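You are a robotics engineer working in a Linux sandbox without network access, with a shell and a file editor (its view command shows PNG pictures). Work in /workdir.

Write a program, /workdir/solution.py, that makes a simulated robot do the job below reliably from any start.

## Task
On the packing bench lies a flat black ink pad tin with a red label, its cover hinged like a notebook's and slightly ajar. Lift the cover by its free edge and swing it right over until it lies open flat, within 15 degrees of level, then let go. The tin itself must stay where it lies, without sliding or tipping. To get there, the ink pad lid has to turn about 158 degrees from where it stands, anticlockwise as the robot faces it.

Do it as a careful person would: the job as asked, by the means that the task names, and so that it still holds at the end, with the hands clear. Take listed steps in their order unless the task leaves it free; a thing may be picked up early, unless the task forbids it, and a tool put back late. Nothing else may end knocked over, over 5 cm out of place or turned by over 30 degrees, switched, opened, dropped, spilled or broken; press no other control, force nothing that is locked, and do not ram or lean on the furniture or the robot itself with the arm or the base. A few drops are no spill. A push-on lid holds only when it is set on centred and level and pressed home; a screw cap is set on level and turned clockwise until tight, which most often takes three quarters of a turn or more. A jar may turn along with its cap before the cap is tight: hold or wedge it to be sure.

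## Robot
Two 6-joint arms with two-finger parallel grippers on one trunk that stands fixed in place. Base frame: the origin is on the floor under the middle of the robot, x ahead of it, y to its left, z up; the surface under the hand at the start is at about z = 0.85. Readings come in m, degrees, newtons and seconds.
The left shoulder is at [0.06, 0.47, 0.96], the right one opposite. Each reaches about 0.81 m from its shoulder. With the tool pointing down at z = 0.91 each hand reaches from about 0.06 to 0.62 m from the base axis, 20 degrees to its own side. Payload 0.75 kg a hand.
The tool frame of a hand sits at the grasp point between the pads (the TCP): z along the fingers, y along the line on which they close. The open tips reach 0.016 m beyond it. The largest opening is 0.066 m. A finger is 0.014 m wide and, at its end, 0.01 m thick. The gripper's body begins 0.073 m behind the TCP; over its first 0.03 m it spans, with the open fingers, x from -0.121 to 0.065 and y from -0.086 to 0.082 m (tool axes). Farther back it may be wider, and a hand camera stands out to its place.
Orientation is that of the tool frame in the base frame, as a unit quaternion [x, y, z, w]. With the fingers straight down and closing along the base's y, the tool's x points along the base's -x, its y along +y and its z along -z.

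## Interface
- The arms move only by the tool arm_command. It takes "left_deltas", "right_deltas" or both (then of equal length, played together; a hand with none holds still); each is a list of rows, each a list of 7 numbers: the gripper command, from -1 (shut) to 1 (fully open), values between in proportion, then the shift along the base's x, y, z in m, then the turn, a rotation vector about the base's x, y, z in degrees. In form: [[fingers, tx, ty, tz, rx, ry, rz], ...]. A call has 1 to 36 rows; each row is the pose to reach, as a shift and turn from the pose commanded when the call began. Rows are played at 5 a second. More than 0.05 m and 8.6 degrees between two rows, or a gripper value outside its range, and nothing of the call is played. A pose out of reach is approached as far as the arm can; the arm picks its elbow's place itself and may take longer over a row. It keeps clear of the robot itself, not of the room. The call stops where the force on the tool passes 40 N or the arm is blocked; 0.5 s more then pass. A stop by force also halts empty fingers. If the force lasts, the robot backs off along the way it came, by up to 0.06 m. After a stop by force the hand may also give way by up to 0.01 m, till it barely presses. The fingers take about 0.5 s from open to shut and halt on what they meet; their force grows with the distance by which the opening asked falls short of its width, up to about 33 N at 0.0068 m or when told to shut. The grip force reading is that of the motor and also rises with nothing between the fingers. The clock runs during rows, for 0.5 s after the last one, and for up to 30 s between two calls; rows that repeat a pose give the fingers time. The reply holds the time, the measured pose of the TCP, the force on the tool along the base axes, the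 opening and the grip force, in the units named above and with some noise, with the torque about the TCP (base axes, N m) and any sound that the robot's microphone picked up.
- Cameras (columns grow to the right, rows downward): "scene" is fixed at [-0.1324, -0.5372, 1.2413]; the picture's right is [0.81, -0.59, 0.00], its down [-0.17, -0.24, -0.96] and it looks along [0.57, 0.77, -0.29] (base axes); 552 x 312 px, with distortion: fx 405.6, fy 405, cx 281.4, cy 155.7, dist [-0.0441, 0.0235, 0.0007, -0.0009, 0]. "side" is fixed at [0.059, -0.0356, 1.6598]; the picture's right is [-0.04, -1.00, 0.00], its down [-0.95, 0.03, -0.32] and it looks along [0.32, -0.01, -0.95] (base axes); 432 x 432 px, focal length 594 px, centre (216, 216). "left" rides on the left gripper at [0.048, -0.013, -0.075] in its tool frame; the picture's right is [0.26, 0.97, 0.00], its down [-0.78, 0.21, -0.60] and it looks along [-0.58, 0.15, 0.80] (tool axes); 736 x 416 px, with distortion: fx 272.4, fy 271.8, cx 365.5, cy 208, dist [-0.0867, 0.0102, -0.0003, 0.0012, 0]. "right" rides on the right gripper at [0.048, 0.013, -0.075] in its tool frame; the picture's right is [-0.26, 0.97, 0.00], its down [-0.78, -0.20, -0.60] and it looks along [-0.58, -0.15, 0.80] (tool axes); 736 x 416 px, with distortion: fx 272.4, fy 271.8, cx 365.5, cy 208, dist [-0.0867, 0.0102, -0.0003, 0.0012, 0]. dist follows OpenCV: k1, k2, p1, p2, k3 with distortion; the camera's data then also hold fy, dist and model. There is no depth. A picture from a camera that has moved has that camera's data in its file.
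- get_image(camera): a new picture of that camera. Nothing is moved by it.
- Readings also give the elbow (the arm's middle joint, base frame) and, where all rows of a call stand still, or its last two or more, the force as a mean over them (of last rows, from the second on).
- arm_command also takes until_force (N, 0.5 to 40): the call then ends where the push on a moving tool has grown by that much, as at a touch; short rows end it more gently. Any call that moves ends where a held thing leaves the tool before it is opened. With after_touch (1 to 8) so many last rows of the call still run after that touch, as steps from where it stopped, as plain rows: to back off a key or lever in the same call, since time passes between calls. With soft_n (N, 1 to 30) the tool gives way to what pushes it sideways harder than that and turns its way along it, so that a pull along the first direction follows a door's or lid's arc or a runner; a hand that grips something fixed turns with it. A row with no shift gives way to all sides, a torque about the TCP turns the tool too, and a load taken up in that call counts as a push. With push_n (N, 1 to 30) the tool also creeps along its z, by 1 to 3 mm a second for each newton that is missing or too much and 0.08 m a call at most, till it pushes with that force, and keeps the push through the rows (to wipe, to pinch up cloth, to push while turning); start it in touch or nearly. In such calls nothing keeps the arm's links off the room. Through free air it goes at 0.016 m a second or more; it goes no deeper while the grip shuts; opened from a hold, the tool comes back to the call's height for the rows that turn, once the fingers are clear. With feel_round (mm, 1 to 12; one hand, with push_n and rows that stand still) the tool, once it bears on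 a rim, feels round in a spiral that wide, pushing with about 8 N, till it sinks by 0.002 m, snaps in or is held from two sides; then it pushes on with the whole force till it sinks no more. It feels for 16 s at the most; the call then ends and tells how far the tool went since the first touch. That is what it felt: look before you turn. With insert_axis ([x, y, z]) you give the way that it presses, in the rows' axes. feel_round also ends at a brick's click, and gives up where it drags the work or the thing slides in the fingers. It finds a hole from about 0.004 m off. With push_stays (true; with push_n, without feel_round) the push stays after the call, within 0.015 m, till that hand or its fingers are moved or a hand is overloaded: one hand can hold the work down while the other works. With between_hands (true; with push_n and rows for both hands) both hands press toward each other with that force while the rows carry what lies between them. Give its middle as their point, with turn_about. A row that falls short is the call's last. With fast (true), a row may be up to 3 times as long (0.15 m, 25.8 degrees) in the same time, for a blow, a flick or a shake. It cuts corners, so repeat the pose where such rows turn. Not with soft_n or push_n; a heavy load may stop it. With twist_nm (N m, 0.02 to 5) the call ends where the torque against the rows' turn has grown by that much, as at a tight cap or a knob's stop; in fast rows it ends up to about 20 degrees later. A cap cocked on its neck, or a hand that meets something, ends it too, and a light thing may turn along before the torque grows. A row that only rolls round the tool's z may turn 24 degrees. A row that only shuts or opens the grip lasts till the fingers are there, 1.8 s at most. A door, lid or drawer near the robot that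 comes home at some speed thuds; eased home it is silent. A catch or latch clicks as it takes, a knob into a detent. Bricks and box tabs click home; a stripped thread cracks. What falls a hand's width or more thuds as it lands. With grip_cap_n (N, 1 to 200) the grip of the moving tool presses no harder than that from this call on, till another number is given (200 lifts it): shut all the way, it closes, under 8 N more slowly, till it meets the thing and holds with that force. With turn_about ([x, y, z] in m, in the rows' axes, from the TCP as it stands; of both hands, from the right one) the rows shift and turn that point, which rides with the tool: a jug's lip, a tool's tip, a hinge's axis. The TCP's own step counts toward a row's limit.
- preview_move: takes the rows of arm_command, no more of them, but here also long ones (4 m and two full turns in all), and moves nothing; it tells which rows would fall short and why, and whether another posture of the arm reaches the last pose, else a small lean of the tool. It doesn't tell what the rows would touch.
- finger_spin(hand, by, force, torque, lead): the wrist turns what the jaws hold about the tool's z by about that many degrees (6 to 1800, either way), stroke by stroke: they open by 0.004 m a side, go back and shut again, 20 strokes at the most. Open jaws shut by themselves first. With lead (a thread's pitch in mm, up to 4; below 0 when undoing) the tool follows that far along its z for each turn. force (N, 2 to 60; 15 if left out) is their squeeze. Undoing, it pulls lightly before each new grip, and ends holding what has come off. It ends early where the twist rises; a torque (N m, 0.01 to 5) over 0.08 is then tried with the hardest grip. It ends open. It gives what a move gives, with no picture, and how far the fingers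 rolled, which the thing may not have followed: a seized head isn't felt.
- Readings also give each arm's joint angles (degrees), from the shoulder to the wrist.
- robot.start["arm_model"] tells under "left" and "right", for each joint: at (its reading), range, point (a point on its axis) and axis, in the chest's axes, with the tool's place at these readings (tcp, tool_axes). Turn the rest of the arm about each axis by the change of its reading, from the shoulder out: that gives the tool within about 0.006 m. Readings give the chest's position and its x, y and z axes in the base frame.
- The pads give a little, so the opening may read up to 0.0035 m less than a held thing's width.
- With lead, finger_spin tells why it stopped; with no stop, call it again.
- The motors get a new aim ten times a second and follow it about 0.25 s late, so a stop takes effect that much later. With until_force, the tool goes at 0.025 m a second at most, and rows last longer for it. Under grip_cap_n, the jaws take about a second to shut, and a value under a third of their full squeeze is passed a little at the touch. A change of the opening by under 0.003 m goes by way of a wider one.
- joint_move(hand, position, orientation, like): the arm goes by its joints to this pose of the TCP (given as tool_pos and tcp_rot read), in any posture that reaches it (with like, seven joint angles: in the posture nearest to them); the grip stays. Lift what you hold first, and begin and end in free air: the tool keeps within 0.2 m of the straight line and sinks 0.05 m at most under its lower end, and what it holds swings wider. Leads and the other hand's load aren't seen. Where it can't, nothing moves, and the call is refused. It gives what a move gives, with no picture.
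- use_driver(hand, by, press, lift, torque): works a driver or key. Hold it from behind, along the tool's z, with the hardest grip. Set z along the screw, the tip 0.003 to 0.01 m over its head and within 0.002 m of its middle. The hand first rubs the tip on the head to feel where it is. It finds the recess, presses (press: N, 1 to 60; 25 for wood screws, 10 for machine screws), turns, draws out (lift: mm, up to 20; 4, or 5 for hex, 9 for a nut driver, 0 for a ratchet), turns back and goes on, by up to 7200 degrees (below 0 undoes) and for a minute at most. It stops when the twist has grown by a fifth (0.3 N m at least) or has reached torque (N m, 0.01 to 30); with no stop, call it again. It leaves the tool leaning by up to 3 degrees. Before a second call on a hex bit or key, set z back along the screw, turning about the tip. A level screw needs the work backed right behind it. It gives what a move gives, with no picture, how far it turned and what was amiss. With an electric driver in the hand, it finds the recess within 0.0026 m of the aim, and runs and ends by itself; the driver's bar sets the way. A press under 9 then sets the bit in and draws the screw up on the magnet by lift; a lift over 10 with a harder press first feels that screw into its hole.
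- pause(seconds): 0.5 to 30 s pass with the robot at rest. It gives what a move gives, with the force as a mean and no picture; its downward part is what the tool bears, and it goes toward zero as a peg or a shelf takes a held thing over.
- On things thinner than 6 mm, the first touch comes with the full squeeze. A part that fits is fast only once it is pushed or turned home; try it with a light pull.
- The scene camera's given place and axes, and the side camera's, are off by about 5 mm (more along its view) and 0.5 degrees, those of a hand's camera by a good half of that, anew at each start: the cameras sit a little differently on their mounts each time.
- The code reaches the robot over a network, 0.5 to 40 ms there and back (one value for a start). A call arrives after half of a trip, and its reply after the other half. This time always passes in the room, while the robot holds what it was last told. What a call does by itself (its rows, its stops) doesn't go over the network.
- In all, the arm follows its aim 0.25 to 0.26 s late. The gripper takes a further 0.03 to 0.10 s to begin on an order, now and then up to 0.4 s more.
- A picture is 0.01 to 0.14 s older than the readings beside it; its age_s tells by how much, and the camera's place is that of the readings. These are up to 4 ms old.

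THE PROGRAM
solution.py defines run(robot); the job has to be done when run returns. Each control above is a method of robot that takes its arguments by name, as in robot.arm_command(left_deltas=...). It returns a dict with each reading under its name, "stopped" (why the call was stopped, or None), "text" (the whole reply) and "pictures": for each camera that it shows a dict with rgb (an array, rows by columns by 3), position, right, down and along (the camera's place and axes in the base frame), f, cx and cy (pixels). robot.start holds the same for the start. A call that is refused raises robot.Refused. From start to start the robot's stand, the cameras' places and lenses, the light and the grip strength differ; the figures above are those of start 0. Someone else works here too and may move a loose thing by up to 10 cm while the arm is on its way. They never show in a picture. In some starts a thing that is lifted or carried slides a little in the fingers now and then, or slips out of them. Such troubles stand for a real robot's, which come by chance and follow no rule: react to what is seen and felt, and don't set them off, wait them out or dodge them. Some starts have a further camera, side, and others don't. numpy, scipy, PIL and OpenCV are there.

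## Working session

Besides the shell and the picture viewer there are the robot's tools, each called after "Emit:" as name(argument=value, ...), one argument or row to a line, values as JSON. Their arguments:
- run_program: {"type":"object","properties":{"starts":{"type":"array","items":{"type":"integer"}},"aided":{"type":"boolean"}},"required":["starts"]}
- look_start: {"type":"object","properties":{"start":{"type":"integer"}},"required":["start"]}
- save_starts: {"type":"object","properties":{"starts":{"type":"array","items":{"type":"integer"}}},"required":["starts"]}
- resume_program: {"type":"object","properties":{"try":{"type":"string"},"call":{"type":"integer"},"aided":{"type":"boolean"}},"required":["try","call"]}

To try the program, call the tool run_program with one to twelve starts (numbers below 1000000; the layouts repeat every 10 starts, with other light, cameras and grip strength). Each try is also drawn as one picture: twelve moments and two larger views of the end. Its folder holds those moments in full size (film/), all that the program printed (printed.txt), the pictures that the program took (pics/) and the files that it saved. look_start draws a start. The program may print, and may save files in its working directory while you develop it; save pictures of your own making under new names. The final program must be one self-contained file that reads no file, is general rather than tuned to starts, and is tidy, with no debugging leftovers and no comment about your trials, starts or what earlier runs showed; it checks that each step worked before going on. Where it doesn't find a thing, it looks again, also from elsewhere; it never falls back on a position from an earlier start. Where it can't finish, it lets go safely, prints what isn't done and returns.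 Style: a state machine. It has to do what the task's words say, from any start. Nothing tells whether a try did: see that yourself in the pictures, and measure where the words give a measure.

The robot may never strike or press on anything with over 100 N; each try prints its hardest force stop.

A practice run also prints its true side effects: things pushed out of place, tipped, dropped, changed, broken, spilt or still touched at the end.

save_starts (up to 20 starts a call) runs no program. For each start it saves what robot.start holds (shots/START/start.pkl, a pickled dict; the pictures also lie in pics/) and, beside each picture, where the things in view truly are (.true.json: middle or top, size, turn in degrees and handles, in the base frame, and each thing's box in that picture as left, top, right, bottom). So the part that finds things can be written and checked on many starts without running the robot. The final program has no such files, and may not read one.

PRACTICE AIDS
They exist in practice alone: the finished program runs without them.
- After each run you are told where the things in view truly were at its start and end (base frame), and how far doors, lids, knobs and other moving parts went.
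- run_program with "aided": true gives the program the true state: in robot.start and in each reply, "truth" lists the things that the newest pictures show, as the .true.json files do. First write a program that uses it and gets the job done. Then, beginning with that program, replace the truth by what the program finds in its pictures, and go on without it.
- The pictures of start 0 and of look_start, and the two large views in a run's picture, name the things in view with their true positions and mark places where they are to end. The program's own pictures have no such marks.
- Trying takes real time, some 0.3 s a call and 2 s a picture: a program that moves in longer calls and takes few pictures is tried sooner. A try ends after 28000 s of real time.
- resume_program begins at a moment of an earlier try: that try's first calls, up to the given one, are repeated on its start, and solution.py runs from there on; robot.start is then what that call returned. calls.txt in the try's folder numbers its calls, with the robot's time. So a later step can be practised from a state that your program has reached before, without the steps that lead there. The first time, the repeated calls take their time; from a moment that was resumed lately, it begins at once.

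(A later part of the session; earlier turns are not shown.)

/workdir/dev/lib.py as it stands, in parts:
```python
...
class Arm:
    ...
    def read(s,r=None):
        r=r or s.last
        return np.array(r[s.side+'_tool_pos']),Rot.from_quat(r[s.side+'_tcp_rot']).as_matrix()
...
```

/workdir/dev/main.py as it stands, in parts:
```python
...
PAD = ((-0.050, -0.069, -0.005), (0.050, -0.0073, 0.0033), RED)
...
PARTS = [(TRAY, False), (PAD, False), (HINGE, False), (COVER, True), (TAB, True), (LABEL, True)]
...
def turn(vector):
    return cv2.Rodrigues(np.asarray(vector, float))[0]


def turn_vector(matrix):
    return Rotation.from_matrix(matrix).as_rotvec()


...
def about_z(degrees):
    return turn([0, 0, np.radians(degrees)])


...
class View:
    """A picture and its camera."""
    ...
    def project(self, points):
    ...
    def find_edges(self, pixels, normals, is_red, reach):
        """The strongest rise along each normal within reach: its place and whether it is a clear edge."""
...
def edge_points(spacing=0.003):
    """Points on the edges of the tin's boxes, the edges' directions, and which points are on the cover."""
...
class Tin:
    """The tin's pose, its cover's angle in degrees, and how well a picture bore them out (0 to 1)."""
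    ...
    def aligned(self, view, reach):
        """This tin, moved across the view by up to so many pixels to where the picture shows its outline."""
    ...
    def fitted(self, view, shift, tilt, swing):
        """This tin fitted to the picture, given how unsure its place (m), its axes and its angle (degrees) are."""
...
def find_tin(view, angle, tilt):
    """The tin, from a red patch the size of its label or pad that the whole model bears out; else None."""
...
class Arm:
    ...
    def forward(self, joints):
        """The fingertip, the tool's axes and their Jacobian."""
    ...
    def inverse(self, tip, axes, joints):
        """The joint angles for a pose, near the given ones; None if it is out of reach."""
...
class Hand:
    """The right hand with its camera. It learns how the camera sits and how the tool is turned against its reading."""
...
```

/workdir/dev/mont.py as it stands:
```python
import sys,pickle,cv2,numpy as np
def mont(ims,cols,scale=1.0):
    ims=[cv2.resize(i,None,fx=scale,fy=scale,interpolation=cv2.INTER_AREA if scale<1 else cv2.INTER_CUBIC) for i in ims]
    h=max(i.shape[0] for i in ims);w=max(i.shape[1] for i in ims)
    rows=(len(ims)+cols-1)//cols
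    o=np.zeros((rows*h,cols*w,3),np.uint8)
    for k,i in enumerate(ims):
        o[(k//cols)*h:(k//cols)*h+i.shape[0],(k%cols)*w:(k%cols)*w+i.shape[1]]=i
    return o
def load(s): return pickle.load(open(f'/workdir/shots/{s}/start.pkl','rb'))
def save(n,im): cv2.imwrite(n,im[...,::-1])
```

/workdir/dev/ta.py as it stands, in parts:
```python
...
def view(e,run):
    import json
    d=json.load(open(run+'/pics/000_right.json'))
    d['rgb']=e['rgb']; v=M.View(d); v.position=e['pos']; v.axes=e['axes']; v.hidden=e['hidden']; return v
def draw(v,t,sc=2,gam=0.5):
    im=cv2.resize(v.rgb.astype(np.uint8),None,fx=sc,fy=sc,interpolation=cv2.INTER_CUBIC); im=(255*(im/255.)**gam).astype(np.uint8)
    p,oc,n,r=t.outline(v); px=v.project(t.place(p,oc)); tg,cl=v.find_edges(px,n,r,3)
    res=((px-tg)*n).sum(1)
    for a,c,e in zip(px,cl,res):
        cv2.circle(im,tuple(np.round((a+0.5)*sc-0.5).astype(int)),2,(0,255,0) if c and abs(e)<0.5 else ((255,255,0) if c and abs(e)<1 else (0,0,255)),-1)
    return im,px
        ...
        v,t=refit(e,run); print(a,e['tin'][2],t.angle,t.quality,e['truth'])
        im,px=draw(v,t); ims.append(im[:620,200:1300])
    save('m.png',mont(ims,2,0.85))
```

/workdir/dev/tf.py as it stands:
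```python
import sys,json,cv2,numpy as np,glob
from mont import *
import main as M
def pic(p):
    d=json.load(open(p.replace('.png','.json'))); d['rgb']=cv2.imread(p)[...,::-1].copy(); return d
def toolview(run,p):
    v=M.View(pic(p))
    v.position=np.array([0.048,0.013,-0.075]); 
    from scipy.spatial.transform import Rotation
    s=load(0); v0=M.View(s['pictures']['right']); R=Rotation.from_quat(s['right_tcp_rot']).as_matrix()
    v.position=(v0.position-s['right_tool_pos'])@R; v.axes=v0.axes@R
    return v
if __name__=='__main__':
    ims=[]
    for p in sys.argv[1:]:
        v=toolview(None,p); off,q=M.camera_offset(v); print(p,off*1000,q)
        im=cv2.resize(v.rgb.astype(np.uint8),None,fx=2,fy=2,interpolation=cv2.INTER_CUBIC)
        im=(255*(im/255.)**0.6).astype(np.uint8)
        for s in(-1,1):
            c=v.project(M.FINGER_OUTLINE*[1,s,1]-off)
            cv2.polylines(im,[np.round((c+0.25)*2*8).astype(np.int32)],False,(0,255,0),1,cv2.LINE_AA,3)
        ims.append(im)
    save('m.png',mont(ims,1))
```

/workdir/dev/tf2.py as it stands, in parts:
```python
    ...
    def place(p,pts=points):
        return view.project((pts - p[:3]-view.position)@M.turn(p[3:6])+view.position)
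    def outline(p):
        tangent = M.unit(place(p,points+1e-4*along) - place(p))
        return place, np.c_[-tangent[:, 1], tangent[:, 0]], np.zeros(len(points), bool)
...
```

```bash
cd /workdir/dev; cat > tc.py <<'E'
from ta import *
np.set_printoptions(precision=2)
for run in sorted(glob.glob('../runs/00[67]_*')):
    L=pickle.load(open(run+'/log.pkl','rb'))
    if not L: continue
    e=L[-1]; v=view(e,run); t=M.Tin(*e['tin']); out=[e['truth']['lid'],t.angle,t.quality]
    for i in range(2):
        t=t.fitted(v,0.02,6,10); out+=[t.angle,t.quality]
    t2=M.Tin(t.position,t.axes,e['truth']['lid']).fitted(v,0.02,6,0.01)
    print(run[-8:],np.array(out),t2.quality,np.degrees(M.turn_vector(t.axes)),np.degrees(M.turn_vector(t2.axes)))
    if run.endswith('start0'):
        ims=[draw(v,x,4)[0][:1250,400:1750] for x in (t,t2)]; save('m.png',mont(ims,2,0.7))
E
python tc.py
```

```text
6_start2 [171.   172.5    0.   174.4    0.96 174.83   0.96] 0.9523809523809523 [ 2.98 -0.13 -0.31] [ 0.28 -0.16 -0.27]
6_start3 [175.   175.26   0.   180.43   0.99 182.     0.95] 0.8991228070175439 [6.33 0.58 0.74] [1.16 0.02 0.49]
6_start4 [170.5  172.31   0.   172.35   0.99 172.35   0.99] 0.9955947136563876 [-0.03  0.17  0.29] [-1.43  0.1   0.3 ]
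7_start0 [175.   172.06   0.   174.39   0.94 176.51   0.95] 0.9396551724137931 [ 3.37 -0.9  -0.19] [ 2.31 -0.87 -0.17]
7_start1 [175.   175.33   0.   175.45   1.   175.47   1.  ] 1.0 [ 0.12  0.62 -0.11] [-0.26  0.61 -0.11]
_start10 [175.   172.88   0.   173.14   0.98 173.45   0.99] 0.9777777777777777 [0.79 0.26 0.45] [1.97 0.06 0.38]
_start11 [175.   173.86   0.   177.32   0.9  178.8    0.9 ] 0.8839285714285714 [4.27 0.17 0.09] [1.56 0.46 0.15]
_start12 [175.   176.31   0.   177.15   1.   177.34   1.  ] 1.0 [1.24 0.79 0.19] [-0.7   0.74  0.21]
_start13 [174.2  174.07   0.   173.56   1.   173.33   1.  ] 1.0 [-0.86 -0.4  -0.03] [-0.17 -0.38 -0.03]
_start14 [170.6  172.32   0.   177.05   0.88 178.04   0.89] 0.8401826484018264 [ 5.17 -0.    0.44] [-0.09 -0.48  0.11]
7_start5 [172.6  173.71   0.   170.5    1.   174.75   0.98] 0.9820359281437125 [ 0.62 -1.12 -0.04] [-1.51 -0.83  0.05]
7_start6 [172.9  171.67   0.   177.24   0.93 178.16   0.93] 0.9130434782608695 [ 5.38 -0.03  0.32] [ 1.73 -0.5   0.07]
7_start7 [172.2  172.69   0.   174.15   0.95 172.89   0.98] 0.986784140969163 [ 0.69 -0.47 -0.39] [ 0.16 -0.5  -0.39]
7_start8 [175.   174.25   0.   177.32   0.96 178.29   0.96] 0.9594594594594594 [3.92 0.26 0.17] [1.52 0.21 0.2 ]
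```

View /workdir/dev/m.png

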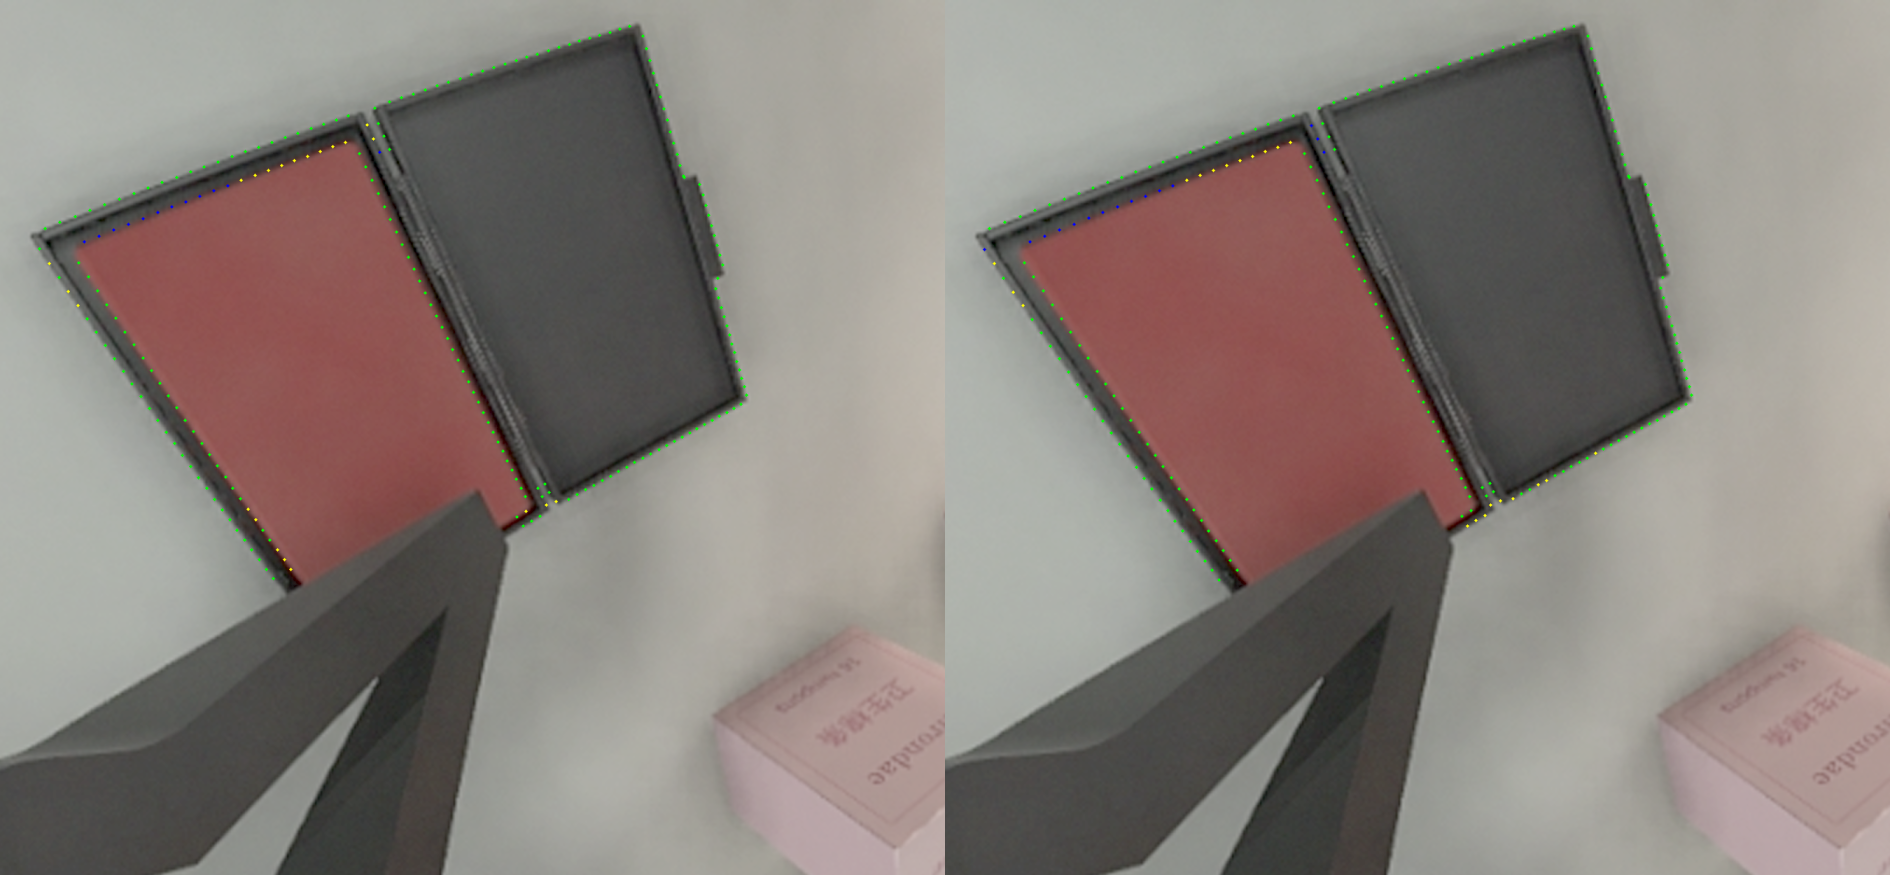

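```bash
cd /workdir/dev; cat > td.py <<'E'
from ta import *
import re
np.set_printoptions(precision=1,floatmode='fixed')
for run in sorted(glob.glob('../runs/00[67]_*')):
    L=pickle.load(open(run+'/log.pkl','rb'))
    if not L: continue
    sk=[np.array([float(x) for x in re.search(r'skew \[(.*?)\]',l).group(1).split()]) for l in open(run+'/dev.txt') if l.startswith('TRK')]
    out=[];used=[]
    for k,e in enumerate(L):
        v=view(e,run)
        # view was built with the previous skew
        prev=sk[k-1] if k else sk[0]
        t=M.Tin(e['tin'][0],e['tin'][1],e['truth']['lid']).aligned(v,9)
        for i in range(2): t=t.fitted(v,0.01,4,0.01)
        c=np.degrees(M.turn_vector(e['tin'][1]@t.axes.T))
        out.append(prev[0]+c[0]); used.append(sk[k][0])
    print(run[-8:],'true',np.array(out[1:]));print('         used',np.array(used[1:]))
E
python td.py
```

```text
6_start2 true [1.2 1.1 1.1 0.9 1.0 1.2 2.1 1.5 0.3 2.0 1.9 2.2 2.1 1.3]
         used [1.2 1.2 1.2 1.2 1.4 1.6 1.5 1.4 1.5 1.5 1.6 1.6 1.6 0.3]
6_start3 true [-0.4 -0.6 -0.5 -0.6 -0.6 -0.4 -0.4 -0.1  1.4 -0.2  0.2  0.3  0.6 -0.7]
         used [-0.3 -0.3 -0.3 -0.3 -0.1  0.2  0.3 -0.0  0.2  0.2  0.2  0.3  0.4 -0.9]
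6_start4 true [-1.9 -2.2 -2.2 -2.2 -2.0 -1.7 -1.3 -0.6 -0.4 -1.5  0.3 -0.1  0.3]
         used [-1.8 -1.9 -2.0 -1.9 -1.7 -1.5 -1.5 -1.3 -1.1 -1.1 -1.2 -1.1 -1.1]
7_start0 true [-0.4 -0.3 -0.4 -0.4 -0.5 -0.7 -0.4 -1.4 -1.9 -3.3 -1.5 -1.3 -1.6 -2.1]
         used [-0.4 -0.1  0.0  0.0 -0.0  0.2  0.2  0.1  0.1  0.0  0.2  0.2  0.2  0.1]
7_start1 true [3.6 3.4 3.3 3.2 3.3 3.4 3.7 3.7 2.9 3.3 2.7 2.8 4.2 3.8]
         used [3.8 3.6 3.6 3.5 3.7 4.0 4.0 3.8 3.5 3.5 3.4 3.5 3.5 3.5]
_start10 true [-0.4 -0.3 -0.3 -0.5 -0.6 -0.7 -0.9 -1.1 -1.9 -1.1 -2.1 -1.9  0.8 -1.8]
         used [-0.4 -0.1 -0.1 -0.1 -0.1  0.1  0.1  0.1  0.1  0.1  0.1  0.1  0.2 -0.2]
_start11 true [3.9 3.7 3.6 3.5 3.3 3.5 3.6 3.5 3.3 4.0 3.4 3.0 4.6 2.7]
         used [4.1 3.9 3.9 3.8 4.0 4.2 4.1 4.1 4.2 4.3 4.3 4.1 4.2 3.5]
_start12 true [1.1 1.0 0.8 0.8 0.9 1.1 1.2 1.4 1.3 2.3 1.2 1.7 1.2 2.6]
         used [1.2 1.1 1.1 1.1 1.4 1.7 1.6 1.7 1.8 1.8 1.8 1.9 1.9 1.5]
_start13 true [-0.5 -0.5 -0.5 -0.7 -0.6 -0.4 -0.1  0.1  0.1 -0.2  0.4  0.6  0.6  0.8]
         used [-0.3 -0.3 -0.4 -0.4 -0.1  0.0  0.1  0.2  0.5  0.5  0.5  0.6  0.6  0.9]
_start14 true [-2.2 -2.3 -2.3 -2.3 -2.2 -1.8 -1.7 -0.9  0.7  0.4 -0.1  0.1 -1.9]
         used [-2.1 -2.1 -2.1 -2.1 -1.8 -1.7 -1.9 -2.2 -2.2 -2.2 -2.2 -2.0 -3.0]
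7_start5 true [-2.8 -2.8 -2.9 -2.9 -2.8 -2.6 -1.9 -1.2 -1.4 -0.5 -0.3 -0.2  0.2 -0.1]
         used [-2.5 -2.6 -2.5 -2.6 -2.4 -2.2 -2.2 -2.2 -1.9 -1.8 -1.6 -1.6 -1.6 -1.0]
7_start6 true [ 1.0  1.1  1.1  1.0  0.8  0.5  1.4  0.2  0.2 -0.2  0.4  0.4  0.2 -0.7]
         used [1.0 1.3 1.3 1.3 1.3 1.5 1.2 1.0 0.9 0.9 1.0 1.0 1.0 0.1]
7_start7 true [2.0 2.0 1.9 1.8 1.8 1.8 1.8 1.7 1.5 2.3 1.2 1.4 1.6 1.9]
         used [2.3 2.2 2.2 2.1 2.3 2.4 2.4 2.0 2.0 2.1 2.1 2.2 2.1 1.6]
7_start8 true [ 1.0  0.9  0.9  0.7  0.9  0.7  0.6  0.6  0.3  0.5 -0.3  0.2  1.4  0.1]
         used [1.1 1.1 1.1 1.1 1.2 1.4 1.5 1.4 1.5 1.4 1.5 1.6 1.6 0.6]
```

```bash
cd /workdir/dev; sed -n 335,345p main.py; cat > te.py <<'E'
from ta import *
import json
from tf import toolview
from scipy.optimize import least_squares
np.set_printoptions(precision=1,floatmode='fixed')
class R: pass
data={}
for run in sorted(glob.glob('../runs/00[67]_*')):
    L=pickle.load(open(run+'/log.pkl','rb'))
    if not L: continue
    s=int(run.split('start')[1]); r=R(); r.start=load(s); h=M.Hand(r); arm=h.arm
    pics=sorted(glob.glob(run+'/pics/*right.json'))[-len(L):]
    q=arm.joints; rows=[]
    for k,(e,p) in enumerate(zip(L,pics)):
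        d=json.load(open(p)); d['rgb']=e['rgb']; v0=M.View(d)
        axes=v0.axes.T@h.camera_axes; tip=v0.position+axes@(M.FINGERTIP-h.camera_place)
        t0,a0,_=arm.forward(q); tw=M.turn_vector(axes@a0.T)
        for u in np.linspace(0,1,12): q=arm.inverse(t0+u*(tip-t0),M.turn(u*tw)@a0,q)
        v=view(e,run)
        t=M.Tin(e['tin'][0],e['tin'][1],e['truth']['lid']).aligned(v,9)
        for i in range(2): t=t.fitted(v,0.01,4,0.01)
        tool=v.axes.T@h.camera_axes
        c,yaw,tilt=e['truth']['tin']; Z=M.about_z(0)
        true_axes=Z@t.axes.T@tool; true_tip=np.array([c[0],c[1]+0.036,0.86])+Z@t.axes.T@(tip-t.position)
        rows.append((q.copy(),true_tip,true_axes,tilt))
    data[s]=(arm,rows)
pickle.dump(data,open('te.pkl','wb'))
E
python te.py; cat > te2.py <<'E'
from ta import *
from scipy.optimize import least_squares
np.set_printoptions(precision=1,floatmode='fixed')
class R: pass
data=pickle.load(open('te.pkl','rb'))
for s,(arm,rows) in sorted(data.items()):
    def err(x,row):
        q,tt,ta,_=row; tip,ax,_=arm.forward(q+np.radians(x[:6]))
        return np.r_[(tip+x[6:9]/1000-tt)*1000,np.degrees(M.turn_vector(ax@M.turn(np.radians(x[9:12]))@ta.T))]
    for n in (9,len(rows)):
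        use=[r for r in rows[:n] if not r[3]]
        r=least_squares(lambda x:np.r_[np.concatenate([err(x,w)/[1,1,1,.3,.3,.3] for w in use]),x/np.r_[[2.5]*6,[5]*3,[.4]*3]],np.zeros(12),loss='soft_l1')
        E=np.array([err(r.x,w) for w in rows])
        print(s,n,r.x,'\n    rx',E[:,3]); 
    print('    y',E[:,1],'\n    z',E[:,2])
E
python te2.py
```

```text
        chest, origin = np.array(robot.start["chest axes"], float).T, np.array(robot.start["chest position"])
        self.home = np.radians(model["at"])[self.used]
        self.limits = np.radians(model["range"])[self.used]
        self.points = np.array(model["point"])[self.used] @ chest.T + origin
        self.spindles = unit(np.array(model["axis"])[self.used] @ chest.T)
        self.home_axes = Rotation.from_matrix(chest @ np.transpose(model["tool_axes"])).as_matrix()
        self.home_tip = chest @ model["tcp"] + origin + self.home_axes @ FINGERTIP
        self.joints = self.read_joints(robot.start)
        self.commanded = self.joints.copy()
        self.sag, self.lead = SAG.copy(), np.zeros(len(self.used))

0 9 [ 0.6  0.0 -0.2 -1.4  1.0 -5.1  0.0  0.5 -0.8  0.1  0.0 -0.1] 
    rx [-0.1 -0.1 -0.1 -0.0  0.1  0.0  0.1 -0.3  0.4  0.8  2.2  0.4  0.3  0.4  0.8]
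0 15 [ 0.4  0.8 -0.9 -1.7  1.3 -5.1 -2.7  0.5  1.9  0.1 -0.2 -0.1] 
    rx [-0.3 -0.2 -0.1 -0.1 -0.0 -0.1 -0.0 -0.5  0.2  0.5  1.8  0.1 -0.1  0.1  0.4]
    y [ 0.1  0.4  0.4  0.1  0.2  0.5 -0.0  1.1 -0.4 -0.5 -0.5 -0.4 -0.2 -0.0 -0.7] 
    z [ 0.9  0.5  0.3  0.2  0.1  0.2  0.1 -1.6 -0.6 -0.4  0.3  0.5  0.2 -0.5 -1.1]
1 9 [-1.5 -1.2  0.8  5.3 -0.3  0.4  0.5 -3.7 -2.5 -0.1  0.1  0.0] 
    rx [-0.0 -0.1 -0.1 -0.0  0.1  0.1  0.1 -0.0 -0.0  0.7  0.2  0.8  0.6 -0.8  0.1]
1 15 [-1.6 -0.9  0.8  5.5 -0.2  0.1 -0.1 -3.2 -0.5 -0.1  0.1  0.0] 
    rx [-0.2 -0.1 -0.2 -0.1 -0.0 -0.0 -0.0 -0.1 -0.2  0.5  0.0  0.6  0.3 -1.0 -0.1]
    y [ 0.7  0.3  0.1  0.3 -0.2  0.1  0.6 -0.3  0.5 -0.9 -0.6 -0.4 -0.4 -0.1  0.3] 
    z [ 0.1  0.1  0.5  0.4  0.4  0.2 -0.2 -0.9 -1.3  0.1  0.7  0.3 -0.4 -1.3 -0.6]
2 9 [-0.2 -0.7  0.0  1.7 -1.3  4.7 -6.3 -2.4 -3.8 -0.2 -0.0  0.0] 
    rx [ 0.0 -0.1 -0.2 -0.1  0.1  0.1  0.1 -0.5  0.4  1.9  0.3  0.5  0.2  0.2  1.1]
2 15 [ -0.5   0.1  -0.6   1.7  -1.3   4.5 -10.4  -2.0  -0.8  -0.2   0.0   0.0] 
    rx [-0.2 -0.2 -0.3 -0.3 -0.1 -0.0 -0.1 -0.7  0.2  1.7  0.1  0.3 -0.0  0.0  0.9]
    y [ 0.9  0.6  0.7  0.5  0.0  0.2  1.1  0.4  0.0 -0.2 -0.4 -0.6 -1.2 -1.2 -1.4] 
    z [ 0.5  0.5  0.5  0.3  0.4 -0.1 -0.3 -1.7 -0.6  0.5 -1.3 -0.2  1.0  0.7 -1.9]
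3 9 [ 0.3 -0.5  0.3  0.0 -1.5 -0.2 -5.7 -0.9 -0.9 -0.1 -0.2 -0.0] 
    rx [-0.0 -0.2 -0.1 -0.1 -0.0  0.0 -0.0  0.3  0.2 -1.0  0.8  0.4  0.4  0.1  1.4]
3 15 [ 0.5 -0.2  0.5  0.6 -1.8 -0.9 -5.1 -1.5  1.7  0.1  0.0 -0.0] 
    rx [ 0.1 -0.3 -0.3 -0.3 -0.2 -0.1 -0.2  0.2  0.2 -1.0  0.8  0.4  0.3 -0.0  1.5]
    y [ 1.6  0.7  0.6  0.1  0.3  0.1  0.6  0.1  0.4 -0.2 -0.8 -0.2 -0.7 -1.3 -1.9] 
    z [ 0.7  0.6  0.7  0.5  0.3  0.1 -0.1 -0.1 -0.4 -0.7  0.0 -0.9 -0.5  0.5 -2.7]
4 9 [ 0.7 -0.8  1.1 -1.8 -2.9  0.1 -7.5  0.9 -1.5 -0.2 -0.2 -0.0] 
    rx [-0.0 -0.2 -0.1 -0.1  0.0  0.1  0.0  0.2  0.1  0.5  2.0  0.3  0.7 -0.1]
4 14 [ 0.5 -0.5  1.0 -1.6 -2.8 -0.3 -9.1  1.9  0.3 -0.1 -0.2 -0.0] 
    rx [-0.2 -0.2 -0.2 -0.2 -0.0 -0.0 -0.1  0.1 -0.0  0.4  1.8  0.0  0.5 -0.3]
    y [ 0.5  0.7  0.5  0.3  0.0 -0.1  0.5 -0.2 -0.4 -0.4 -1.3 -0.5 -0.5  0.4] 
    z [-0.2  0.2  0.2  0.3  0.3 -0.1 -0.3 -0.4 -0.9  0.1  1.0  0.1  0.1 -0.5]
5 9 [ 1.0 -0.6  0.6 -2.4 -3.0 -1.2 -9.1  2.1 -1.6 -0.0 -0.1 -0.0] 
    rx [-0.0 -0.2 -0.2 -0.1  0.0  0.1  0.2  0.1  0.1  0.8  0.2  0.2  0.1 -0.4 -0.5]
5 15 [  0.5   0.5  -0.7  -2.8  -2.9  -1.1 -16.3   2.1   0.6  -0.2  -0.0  -0.0] 
    rx [-0.2 -0.2 -0.2 -0.1  0.0  0.1  0.2  0.1  0.1  0.7  0.2  0.1  0.0 -0.4 -0.6]
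    y [ 0.2  0.4  0.3  0.5  0.3  0.2  0.9 -0.0  0.5 -0.7 -0.6 -0.9 -1.1 -1.2  0.4] 
    z [ 0.4 -0.0 -0.1 -0.2 -0.2 -0.5 -0.7 -0.8 -1.2 -0.2 -0.0  0.9  0.8  0.9  1.2]
6 9 [-0.1 -0.5  0.3  0.4  0.7 -2.7  0.6 -1.1 -1.4 -0.2  0.1 -0.0] 
    rx [-0.1 -0.1 -0.1 -0.1 -0.0  0.1  0.4 -0.7  0.4  0.2  0.5  0.0 -0.0  0.1  1.1]
6 15 [-0.0 -0.1  0.2  0.6  0.5 -3.1 -0.1 -1.7  1.2 -0.2  0.2 -0.1] 
    rx [-0.1 -0.2 -0.2 -0.3 -0.2 -0.0  0.3 -0.8  0.3  0.1  0.5 -0.1 -0.1  0.0  1.2]
    y [ 0.8  0.6  0.3  0.2 -0.3 -0.3  0.6  1.5 -0.0  0.2  0.3 -0.6 -0.7 -1.1 -2.0] 
    z [ 0.9  0.6  0.6  0.3  0.2  0.2 -0.1 -1.9 -0.2 -0.3 -1.8 -0.0  0.6  0.4 -2.0]
7 9 [-0.8 -0.6  0.2  2.3  0.1  1.2 -2.3 -0.9 -1.2 -0.2 -0.1  0.0] 
    rx [-0.1 -0.1 -0.2 -0.1  0.0  0.0  0.1  0.1  0.2  0.3 -0.5  0.5  0.3  0.2 -0.0]
7 15 [-0.8 -0.3 -0.4  2.0  0.1  1.6 -4.2 -1.8 -1.1 -0.2 -0.1  0.0] 
    rx [-0.2 -0.2 -0.2 -0.2 -0.0 -0.0  0.0  0.1  0.1  0.3 -0.6  0.5  0.3  0.2 -0.1]
    y [-0.0  0.6  0.3  0.1  0.2  0.9  0.6 -0.3  0.1 -1.2 -0.6 -0.5 -0.3 -0.5  0.5] 
    z [ 0.4 -0.2  0.3  0.0  0.1 -0.3 -0.4 -0.0 -0.4  0.1  0.6  0.1  0.1 -0.2 -0.0]
8 9 [-0.3 -0.4  0.1  0.8 -0.1 -2.6 -2.6 -0.7 -1.5 -0.2 -0.1 -0.1] 
    rx [-0.2 -0.2 -0.1 -0.1  0.0 -0.0  0.1  0.3  0.3  0.5  0.4  1.1  0.7 -0.6  0.8]
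8 15 [-0.8  0.1 -0.4  0.7  0.1 -2.6 -7.2  0.8 -0.7  0.0  0.1 -0.1] 
    rx [-0.4 -0.3 -0.3 -0.2 -0.1 -0.2 -0.1  0.1  0.1  0.3  0.1  0.8  0.4 -0.9  0.5]
    y [ 0.2  0.6  0.7  0.8  0.3  0.9  0.7  0.1 -0.0 -1.0 -1.0 -0.8 -0.6 -0.5 -1.6] 
    z [ 0.4  0.2  0.1  0.3  0.2  0.1  0.0 -0.1 -0.7 -0.1  0.1  0.1  0.0 -1.3 -1.6]
10 9 [ 0.6 -0.1 -0.2 -1.4  1.0 -4.8  0.8  0.4 -1.1  0.2  0.0 -0.1] 
    rx [-0.1 -0.2 -0.1 -0.1  0.1  0.1  0.1  0.1  0.1  0.9 -0.1  1.0  0.7 -1.9  0.4]
10 15 [ 0.4  0.4 -0.5 -1.3  1.2 -5.0 -1.8  0.8  0.0  0.3  0.1 -0.1] 
    rx [-0.2 -0.2 -0.2 -0.2  0.0  0.1 -0.0 -0.0 -0.0  0.6 -0.3  0.7  0.5 -2.1  0.2]
    y [ 0.3  0.3  0.3  0.0  0.1  0.1  0.5  0.1  0.2 -0.9 -0.7 -0.4 -0.2 -0.4 -0.1] 
    z [ 0.6  0.4  0.2  0.1  0.2  0.1  0.1 -0.9 -1.1  0.3  0.5 -0.1 -0.8 -4.5 -0.4]
11 9 [-1.6 -0.9  0.7  5.6 -0.2  0.2  0.4 -4.2 -1.4 -0.2  0.0  0.0] 
    rx [-0.2 -0.2 -0.2 -0.2 -0.1  0.3  0.1  0.1  0.2  0.3 -0.5  0.1  0.5 -1.3  1.2]
11 15 [-1.5 -0.6  0.7  5.8 -0.3 -0.1  0.6 -4.4  1.4 -0.2 -0.0  0.0] 
    rx [-0.3 -0.2 -0.3 -0.3 -0.2  0.2  0.1  0.0  0.2  0.3 -0.5 -0.0  0.4 -1.4  1.2]
    y [ 0.9  0.6  0.0  0.0 -0.3  0.8 -0.2  0.4 -0.2 -0.3 -0.1 -0.3  0.1 -0.6 -1.5] 
    z [ 0.6  0.5  0.5  0.4  0.4 -0.5 -0.3 -0.6 -0.4 -0.3  0.2  1.2 -0.4 -2.5 -2.9]
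12 9 [-0.0 -0.8  0.4  1.8 -1.2  4.0 -4.1 -1.7 -2.0 -0.2  0.0  0.0] 
    rx [-0.1 -0.1 -0.2 -0.1  0.0 -0.0  0.0  0.2  0.2  0.6 -0.3  0.8  0.4  0.8 -0.4]
12 15 [ 0.2 -0.6  0.5  2.2 -1.4  3.6 -3.1 -2.9 -0.7 -0.0  0.0  0.0] 
    rx [-0.1 -0.2 -0.3 -0.2 -0.1 -0.1 -0.0  0.1  0.2  0.5 -0.3  0.8  0.3  0.7 -0.4]
    y [ 1.4  1.0  0.3  0.1 -0.4  0.2  0.7  0.1 -0.7 -0.3 -1.0 -0.4 -0.4 -1.2  1.1] 
    z [ 0.1  0.6  0.8  0.3  0.3  0.0 -0.4 -0.4 -0.9  0.0  0.7 -0.5 -0.6  0.2 -0.3]
13 9 [ 0.2 -0.7  0.4 -0.2 -1.6  0.0 -5.6 -0.1 -2.2 -0.2 -0.0 -0.0] 
    rx [-0.1 -0.1 -0.2 -0.1  0.0  0.0  0.1 -0.0  0.2  0.4  1.0  0.4  0.1  0.1 -0.1]
13 15 [ -0.2  -0.1  -0.3  -0.4  -1.4   0.1 -10.3   0.6  -1.4  -0.1   0.1  -0.0] 
    rx [-0.2 -0.1 -0.2 -0.1  0.0  0.0  0.0 -0.1  0.0  0.3  0.8  0.2 -0.0  0.0 -0.3]
    y [ 0.3  0.3  0.1  0.2  0.2  0.1  0.3  0.2 -0.3 -0.4 -0.7 -0.0 -0.7 -0.8  0.8] 
    z [ 0.6  0.1  0.5  0.3  0.3 -0.1 -0.3 -0.5 -0.8 -0.3 -0.2 -0.4  0.6  0.7 -0.3]
14 9 [ 0.7 -0.4  0.7 -1.9 -2.8  0.1 -8.7  0.4 -0.5 -0.1 -0.3 -0.0] 
    rx [-0.2 -0.2 -0.2 -0.1  0.0  0.1 -0.0  0.4  0.2 -0.8 -0.2  0.4  0.1  1.8]
14 14 [ 0.5 -0.6  1.0 -1.7 -2.9 -0.1 -9.1  1.9 -0.7  0.0 -0.1 -0.0] 
    rx [-0.1 -0.2 -0.2 -0.2 -0.0  0.0 -0.0  0.4  0.2 -0.8 -0.2  0.4  0.1  1.8]
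    y [ 0.5  0.6  0.3  0.1 -0.0 -0.0 -0.3 -0.2  0.1 -0.6  0.4  0.2 -0.1 -3.1] 
    z [-0.1  0.1  0.2  0.5  0.2 -0.1 -0.2  0.4  0.2  0.4 -0.5  0.9 -1.0 -3.3]
```

```bash
cd /workdir/dev; sed -e 's/\[-len(L):\]/[-len(L)-1:]/; s/q=arm.joints; rows=\[\]/q=arm.joints; rows=[]; L=[None]+L/' te.py > te3.py; python - <<'E'
s=open('/workdir/dev/te3.py').read()
s=s.replace("d['rgb']=e['rgb']; v0","d['rgb']=cv2.imread(p.replace('.json','.png'))[...,::-1].copy(); v0")
s=s.replace("        v=view(e,run)\n        t=M.Tin(e['tin'][0],e['tin'][1],e['truth']['lid']).aligned(v,9)\n","""        if e is None:
            v=v0; e=L[1]; off=np.array([float(x) for x in open(run+'/dev.txt').read().split('mount [')[1].split(']')[0].split()])/1000
            v.position=v.position+axes@off; t=M.find_tin(v,17.4,6.0); t.angle=17.4
        else:
            v=view(e,run)
            t=M.Tin(e['tin'][0],e['tin'][1],e['truth']['lid']).aligned(v,9)
""").replace('te.pkl','te3.pkl')
open('/workdir/dev/te3.py','w').write(s)
E
python te3.py; cat > te4.py <<'E'
from ta import *
np.set_printoptions(precision=1,floatmode='fixed')
class R: pass
data=pickle.load(open('te3.pkl','rb'))
for n,noise in ((6,.3),(6,.15),(8,.2),(10,.3)):
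  allE=[];drift=[]
  for s,(arm,rows) in sorted(data.items()):
    d=np.zeros(6); P=np.diag(np.radians([3,.7,.7,3,3,3])**2)
    for k,(q,tt,ta,tilt) in enumerate(rows[:n]):
        tip,ax,J=arm.forward(q+d); J=J[3:]; e=M.turn_vector(ta@ax.T)
        K=P@J.T@np.linalg.inv(J@P@J.T+np.radians(noise)**2*np.eye(3)); d=d+K@e; P=P-K@J@P
    E=np.array([np.r_[(arm.forward(q+d)[0]-tt)*1000,np.degrees(M.turn_vector(arm.forward(q+d)[1]@ta.T))] for q,tt,ta,_ in rows])
    allE.append(np.median(E[12:14,3])); drift.append(E[12,:3]-E[5,:3])
    if noise==.15: print(s,np.degrees(d),E[:,3],E[12,:3]-E[5,:3])
  print(n,noise,np.array(allE),np.mean(allE),np.std(allE),np.mean(drift,0),np.std(drift,0))
E
python te4.py
```

```text
6 0.3 [0.2 0.6 0.2 0.5 0.6 0.1 0.1 0.5 0.9 0.7 0.5 0.8 0.2 0.4] 0.45510474511027726 0.24129468205113797 [-1.2 -0.6 -0.0] [1.3 0.3 0.8]
0 [ 0.4 -0.0 -0.0 -1.4  1.1 -5.3] [ 0.0 -0.1 -0.1 -0.0  0.0  0.1  0.1  0.1 -0.3  0.4  0.7  2.1  0.3  0.2  0.3  0.7] [ 0.7 -0.7  1.3]
1 [-1.4 -0.2 -0.2  5.6 -0.2  0.3] [ 0.1 -0.1 -0.0 -0.1  0.0  0.1  0.1  0.1 -0.0 -0.0  0.6  0.1  0.7  0.5 -0.9  0.0] [-2.4 -0.7 -0.8]
2 [-0.2 -0.4 -0.4  2.0 -1.2  4.5] [-0.1  0.0  0.0 -0.1 -0.0  0.2  0.2  0.2 -0.5  0.4  1.8  0.2  0.4  0.1  0.1  1.0] [-1.7 -0.9 -0.4]
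3 [ 0.2 -0.2 -0.2 -0.0 -1.5  0.0] [ 0.1  0.0 -0.1 -0.1 -0.0  0.1  0.1  0.1  0.4  0.4 -0.8  1.0  0.6  0.5  0.3  1.5] [ 1.3 -0.7 -0.8]
4 [ 0.8  0.0  0.0 -1.7 -2.8  0.2] [ 0.1  0.0 -0.1 -0.1 -0.0  0.1  0.2  0.1  0.3  0.2  0.6  2.1  0.4  0.8 -0.0] [-2.3 -0.5 -0.1]
5 [ 0.7 -0.1 -0.1 -2.4 -2.9 -1.4] [ 0.0 -0.0 -0.1 -0.1  0.0  0.1  0.2  0.3  0.2  0.1  0.8  0.2  0.2  0.1 -0.4 -0.5] [-0.8 -1.2  1.4]
6 [ 0.4 -0.1 -0.1  0.9  0.6 -2.8] [ 0.0  0.1 -0.0 -0.1 -0.1  0.0  0.2  0.4 -0.6  0.5  0.3  0.6  0.1  0.1  0.2  1.3] [-2.2 -0.3 -0.2]
7 [-0.6 -0.3 -0.3  2.6  0.1  1.0] [ 0.0 -0.0 -0.0 -0.1 -0.0  0.1  0.1  0.1  0.2  0.3  0.4 -0.4  0.6  0.4  0.3  0.1] [-2.5 -0.4 -0.3]
8 [-0.3 -0.2 -0.2  1.0  0.0 -2.8] [ 0.2 -0.1 -0.1 -0.0 -0.0  0.1  0.0  0.2  0.3  0.4  0.6  0.5  1.1  0.7 -0.6  0.9] [-2.1 -0.6  0.4]
10 [ 0.3 -0.0 -0.0 -1.5  1.2 -5.1] [ 0.1 -0.1 -0.1 -0.0 -0.0  0.2  0.2  0.1  0.1  0.1  0.7 -0.2  0.8  0.6 -2.0  0.2] [ 0.6 -0.9  0.0]
11 [-1.3 -0.3 -0.3  5.8 -0.2  0.5] [ 0.0 -0.0 -0.0 -0.1 -0.0  0.1  0.4  0.3  0.3  0.5  0.5 -0.2  0.3  0.7 -1.0  1.4] [-2.0 -0.6  0.8]
12 [ 0.2 -0.3 -0.3  2.1 -1.3  4.2] [-0.2  0.1 -0.0 -0.1  0.0  0.1  0.1  0.2  0.4  0.4  0.8 -0.1  1.0  0.6  1.0 -0.2] [-0.0 -0.0 -0.9]
13 [ 0.3 -0.2 -0.2  0.1 -1.5 -0.1] [ 0.0 -0.0 -0.0 -0.1 -0.0  0.1  0.1  0.2  0.0  0.2  0.4  1.0  0.4  0.1  0.1 -0.1] [-2.2  0.1 -0.7]
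14 [ 0.5  0.1  0.1 -1.8 -2.8 -0.1] [ 0.1 -0.1 -0.1 -0.1 -0.0  0.1  0.2  0.1  0.5  0.4 -0.7 -0.1  0.5  0.3  1.9] [-1.5 -0.3  0.1]
6 0.15 [0.2 0.6 0.2 0.6 0.6 0.1 0.1 0.5 0.9 0.7 0.5 0.8 0.2 0.4] 0.4615700614120889 0.2414117968241757 [-1.2 -0.6 -0.0] [1.3 0.3 0.7]
8 0.2 [0.2 0.6 0.2 0.5 0.5 0.1 0.0 0.5 0.9 0.7 0.5 0.7 0.2 0.4] 0.4308602254123791 0.24782208503228673 [-1.1 -0.5 -0.0] [1.2 0.3 0.7]
10 0.3 [0.2 0.6 0.2 0.4 0.5 0.1 0.1 0.4 0.8 0.7 0.3 0.6 0.2 0.2] 0.37523230669997293 0.2278762033611261 [-0.7 -0.6 -0.1] [1.2 0.3 0.8]
```

```bash
cd /workdir/dev; sed -i 's/im\[:620,200:1300\]/im[:760,0:1100]/' ta.py; python ta.py 006_start3:7 006_start3:8 006_start3:9 006_start3:10
```

```text
006_start3:7 66.0570416847778 66.09661749643514 0.7962962962962963 {'lid': 66.8, 'tin': ([0.36, -0.099, 0.857], 0.0, 0)}
006_start3:8 92.26032144911493 92.235033626513 0.7964071856287425 {'lid': 90.9, 'tin': ([0.36, -0.099, 0.857], 0.0, 0)}
006_start3:9 115.44897296825845 115.47933395206675 0.7007874015748031 {'lid': 115.6, 'tin': ([0.36, -0.098, 0.857], -1.0, 0)}
006_start3:10 140.12451303048633 140.14934607685896 0.8681318681318682 {'lid': 139.9, 'tin': ([0.36, -0.097, 0.857], -1.0, 0)}
```

View /workdir/dev/m.png

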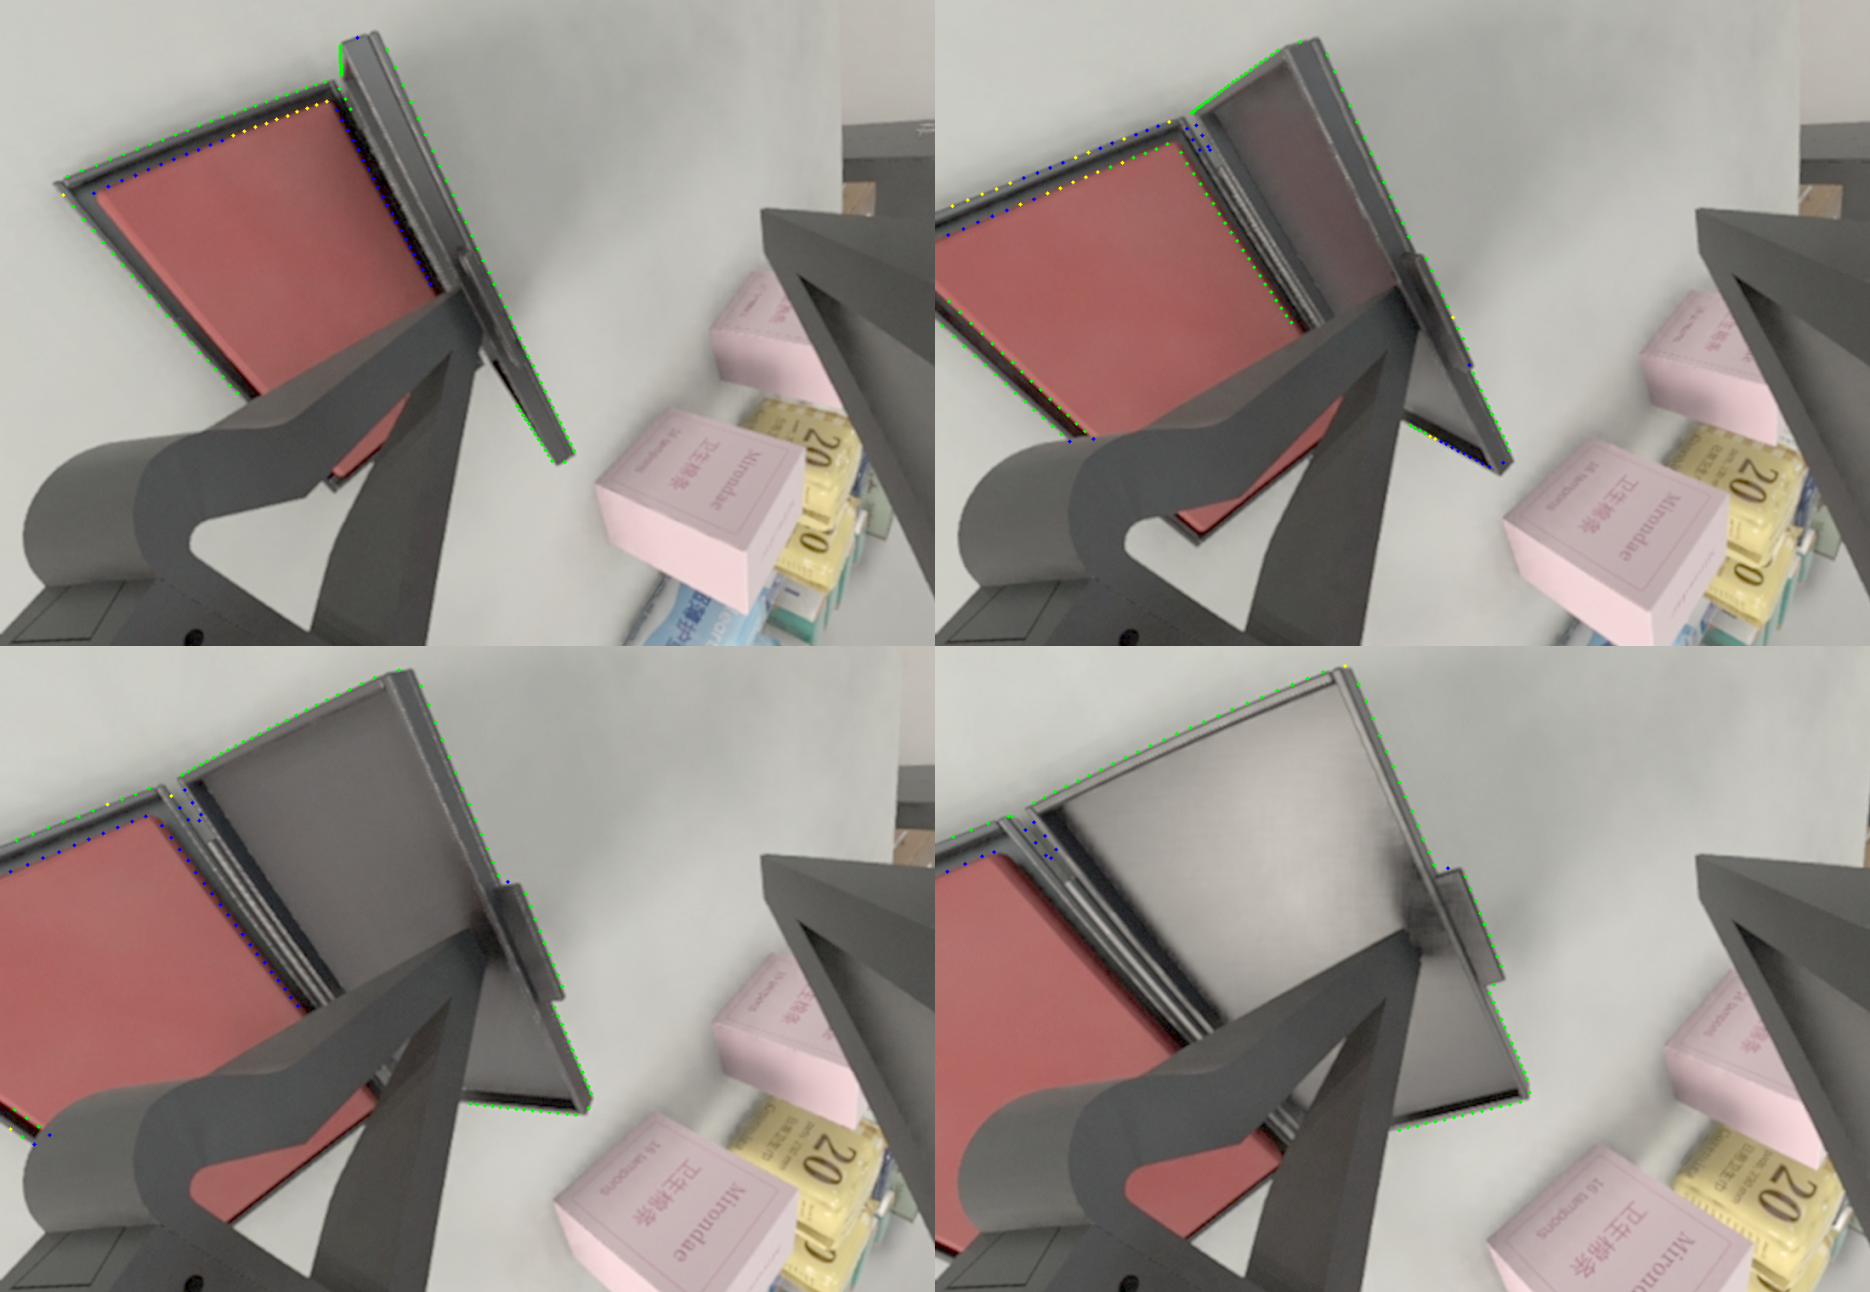

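```bash
cd /workdir/dev; cat > tg.py <<'E'
from ta import *
from scipy.optimize import least_squares
np.set_printoptions(precision=2)
def setm(pad,hinge=((-0.055,-0.003,-0.002),(0.055,0.002,0.0))):
    M.PARTS[1]=((pad[0],pad[1],M.RED),False); M.PARTS[2]=((hinge[0],hinge[1],M.BLACK),False); M.edge_points.cache_clear()
setm(M.PAD[:2])
obs=[]
orig=M.Tin.outline
def sil(self,view):
    p,oc,n,r=orig(self,view); k=~(r&~oc); return p[k],oc[k],n[k],r[k]
for run in sorted(glob.glob('../runs/00[67]_*')):
    L=pickle.load(open(run+'/log.pkl','rb'))
    for k,e in enumerate(L):
        if e['truth']['tin'][2] or k<3 or k==len(L)-1: continue
        v=view(e,run); M.Tin.outline=sil
        t=M.Tin(e['tin'][0],e['tin'][1],e['truth']['lid']).aligned(v,9).fitted(v,0.01,3,0.01)
        M.Tin.outline=orig
        if t.quality<0.93: continue
        p,oc,n,r=t.outline(v); m=r&~oc; p,oc,n,r=p[m],oc[m],n[m],r[m]
        if len(p)==0: continue
        px=v.project(t.place(p,oc)); tg,cl=v.find_edges(px,n,r,4)
        res=((px-tg)*n).sum(1)
        J=np.array([((v.project(t.place(p+d,oc))-px)*n).sum(1) for d in np.eye(3)*1e-3]).T
        lo,hi=np.array(M.PAD[:2])
        A=np.c_[J[:,0]*np.sign(p[:,0])*np.isclose(abs(p[:,0]),hi[0]),J[:,1]*np.isclose(p[:,1],lo[1]),J[:,1]*np.isclose(p[:,1],hi[1]),J[:,2]*np.isclose(p[:,2],hi[2])]
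        obs.append((A[cl],res[cl],np.full(cl.sum(),e['truth']['lid'])))
A,r,a=(np.concatenate(x) for x in zip(*obs))
s=least_squares(lambda x:A@x+r,np.zeros(4),loss='cauchy',f_scale=0.5); print(len(r),s.x,np.median(abs(r)),np.median(abs(s.fun)))
for lo,hi in((0,25),(25,40),(40,55),(55,80),(80,100),(100,130),(130,180)):
    m=(a>lo)&(a<=hi)
    print(lo,hi,[(int((m&(A[:,j]!=0)).sum()),np.round([np.median(x[m&(A[:,j]!=0)]) if (m&(A[:,j]!=0)).any() else 0 for x in (r,s.fun)],2)) for j in range(3)])
E
python tg.py
```

```text
2513 [-0.22  0.08 -0.72 -0.39] 0.7243247976158688 0.3458700609938494
0 25 [(218, array([-0.8 , -0.03])), (52, array([-1.08, -0.71])), (0, array([0, 0]))]
25 40 [(205, array([-0.46,  0.26])), (14, array([-1.32, -0.58])), (0, array([0, 0]))]
40 55 [(249, array([-0.33,  0.3 ])), (13, array([-1.65, -0.99])), (0, array([0, 0]))]
55 80 [(287, array([-0.72, -0.1 ])), (158, array([0.08, 0.3 ])), (296, array([-1.44,  0.11]))]
80 100 [(249, array([-0.88, -0.22])), (221, array([-0.48, -0.02])), (288, array([-1.24,  0.37]))]
100 130 [(144, array([-0.9 , -0.16])), (51, array([-0.98, -0.28])), (103, array([-2.2 , -0.57]))]
130 180 [(58, array([-0.86,  0.02])), (0, array([0, 0])), (17, array([-1.71, -0.59]))]
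```

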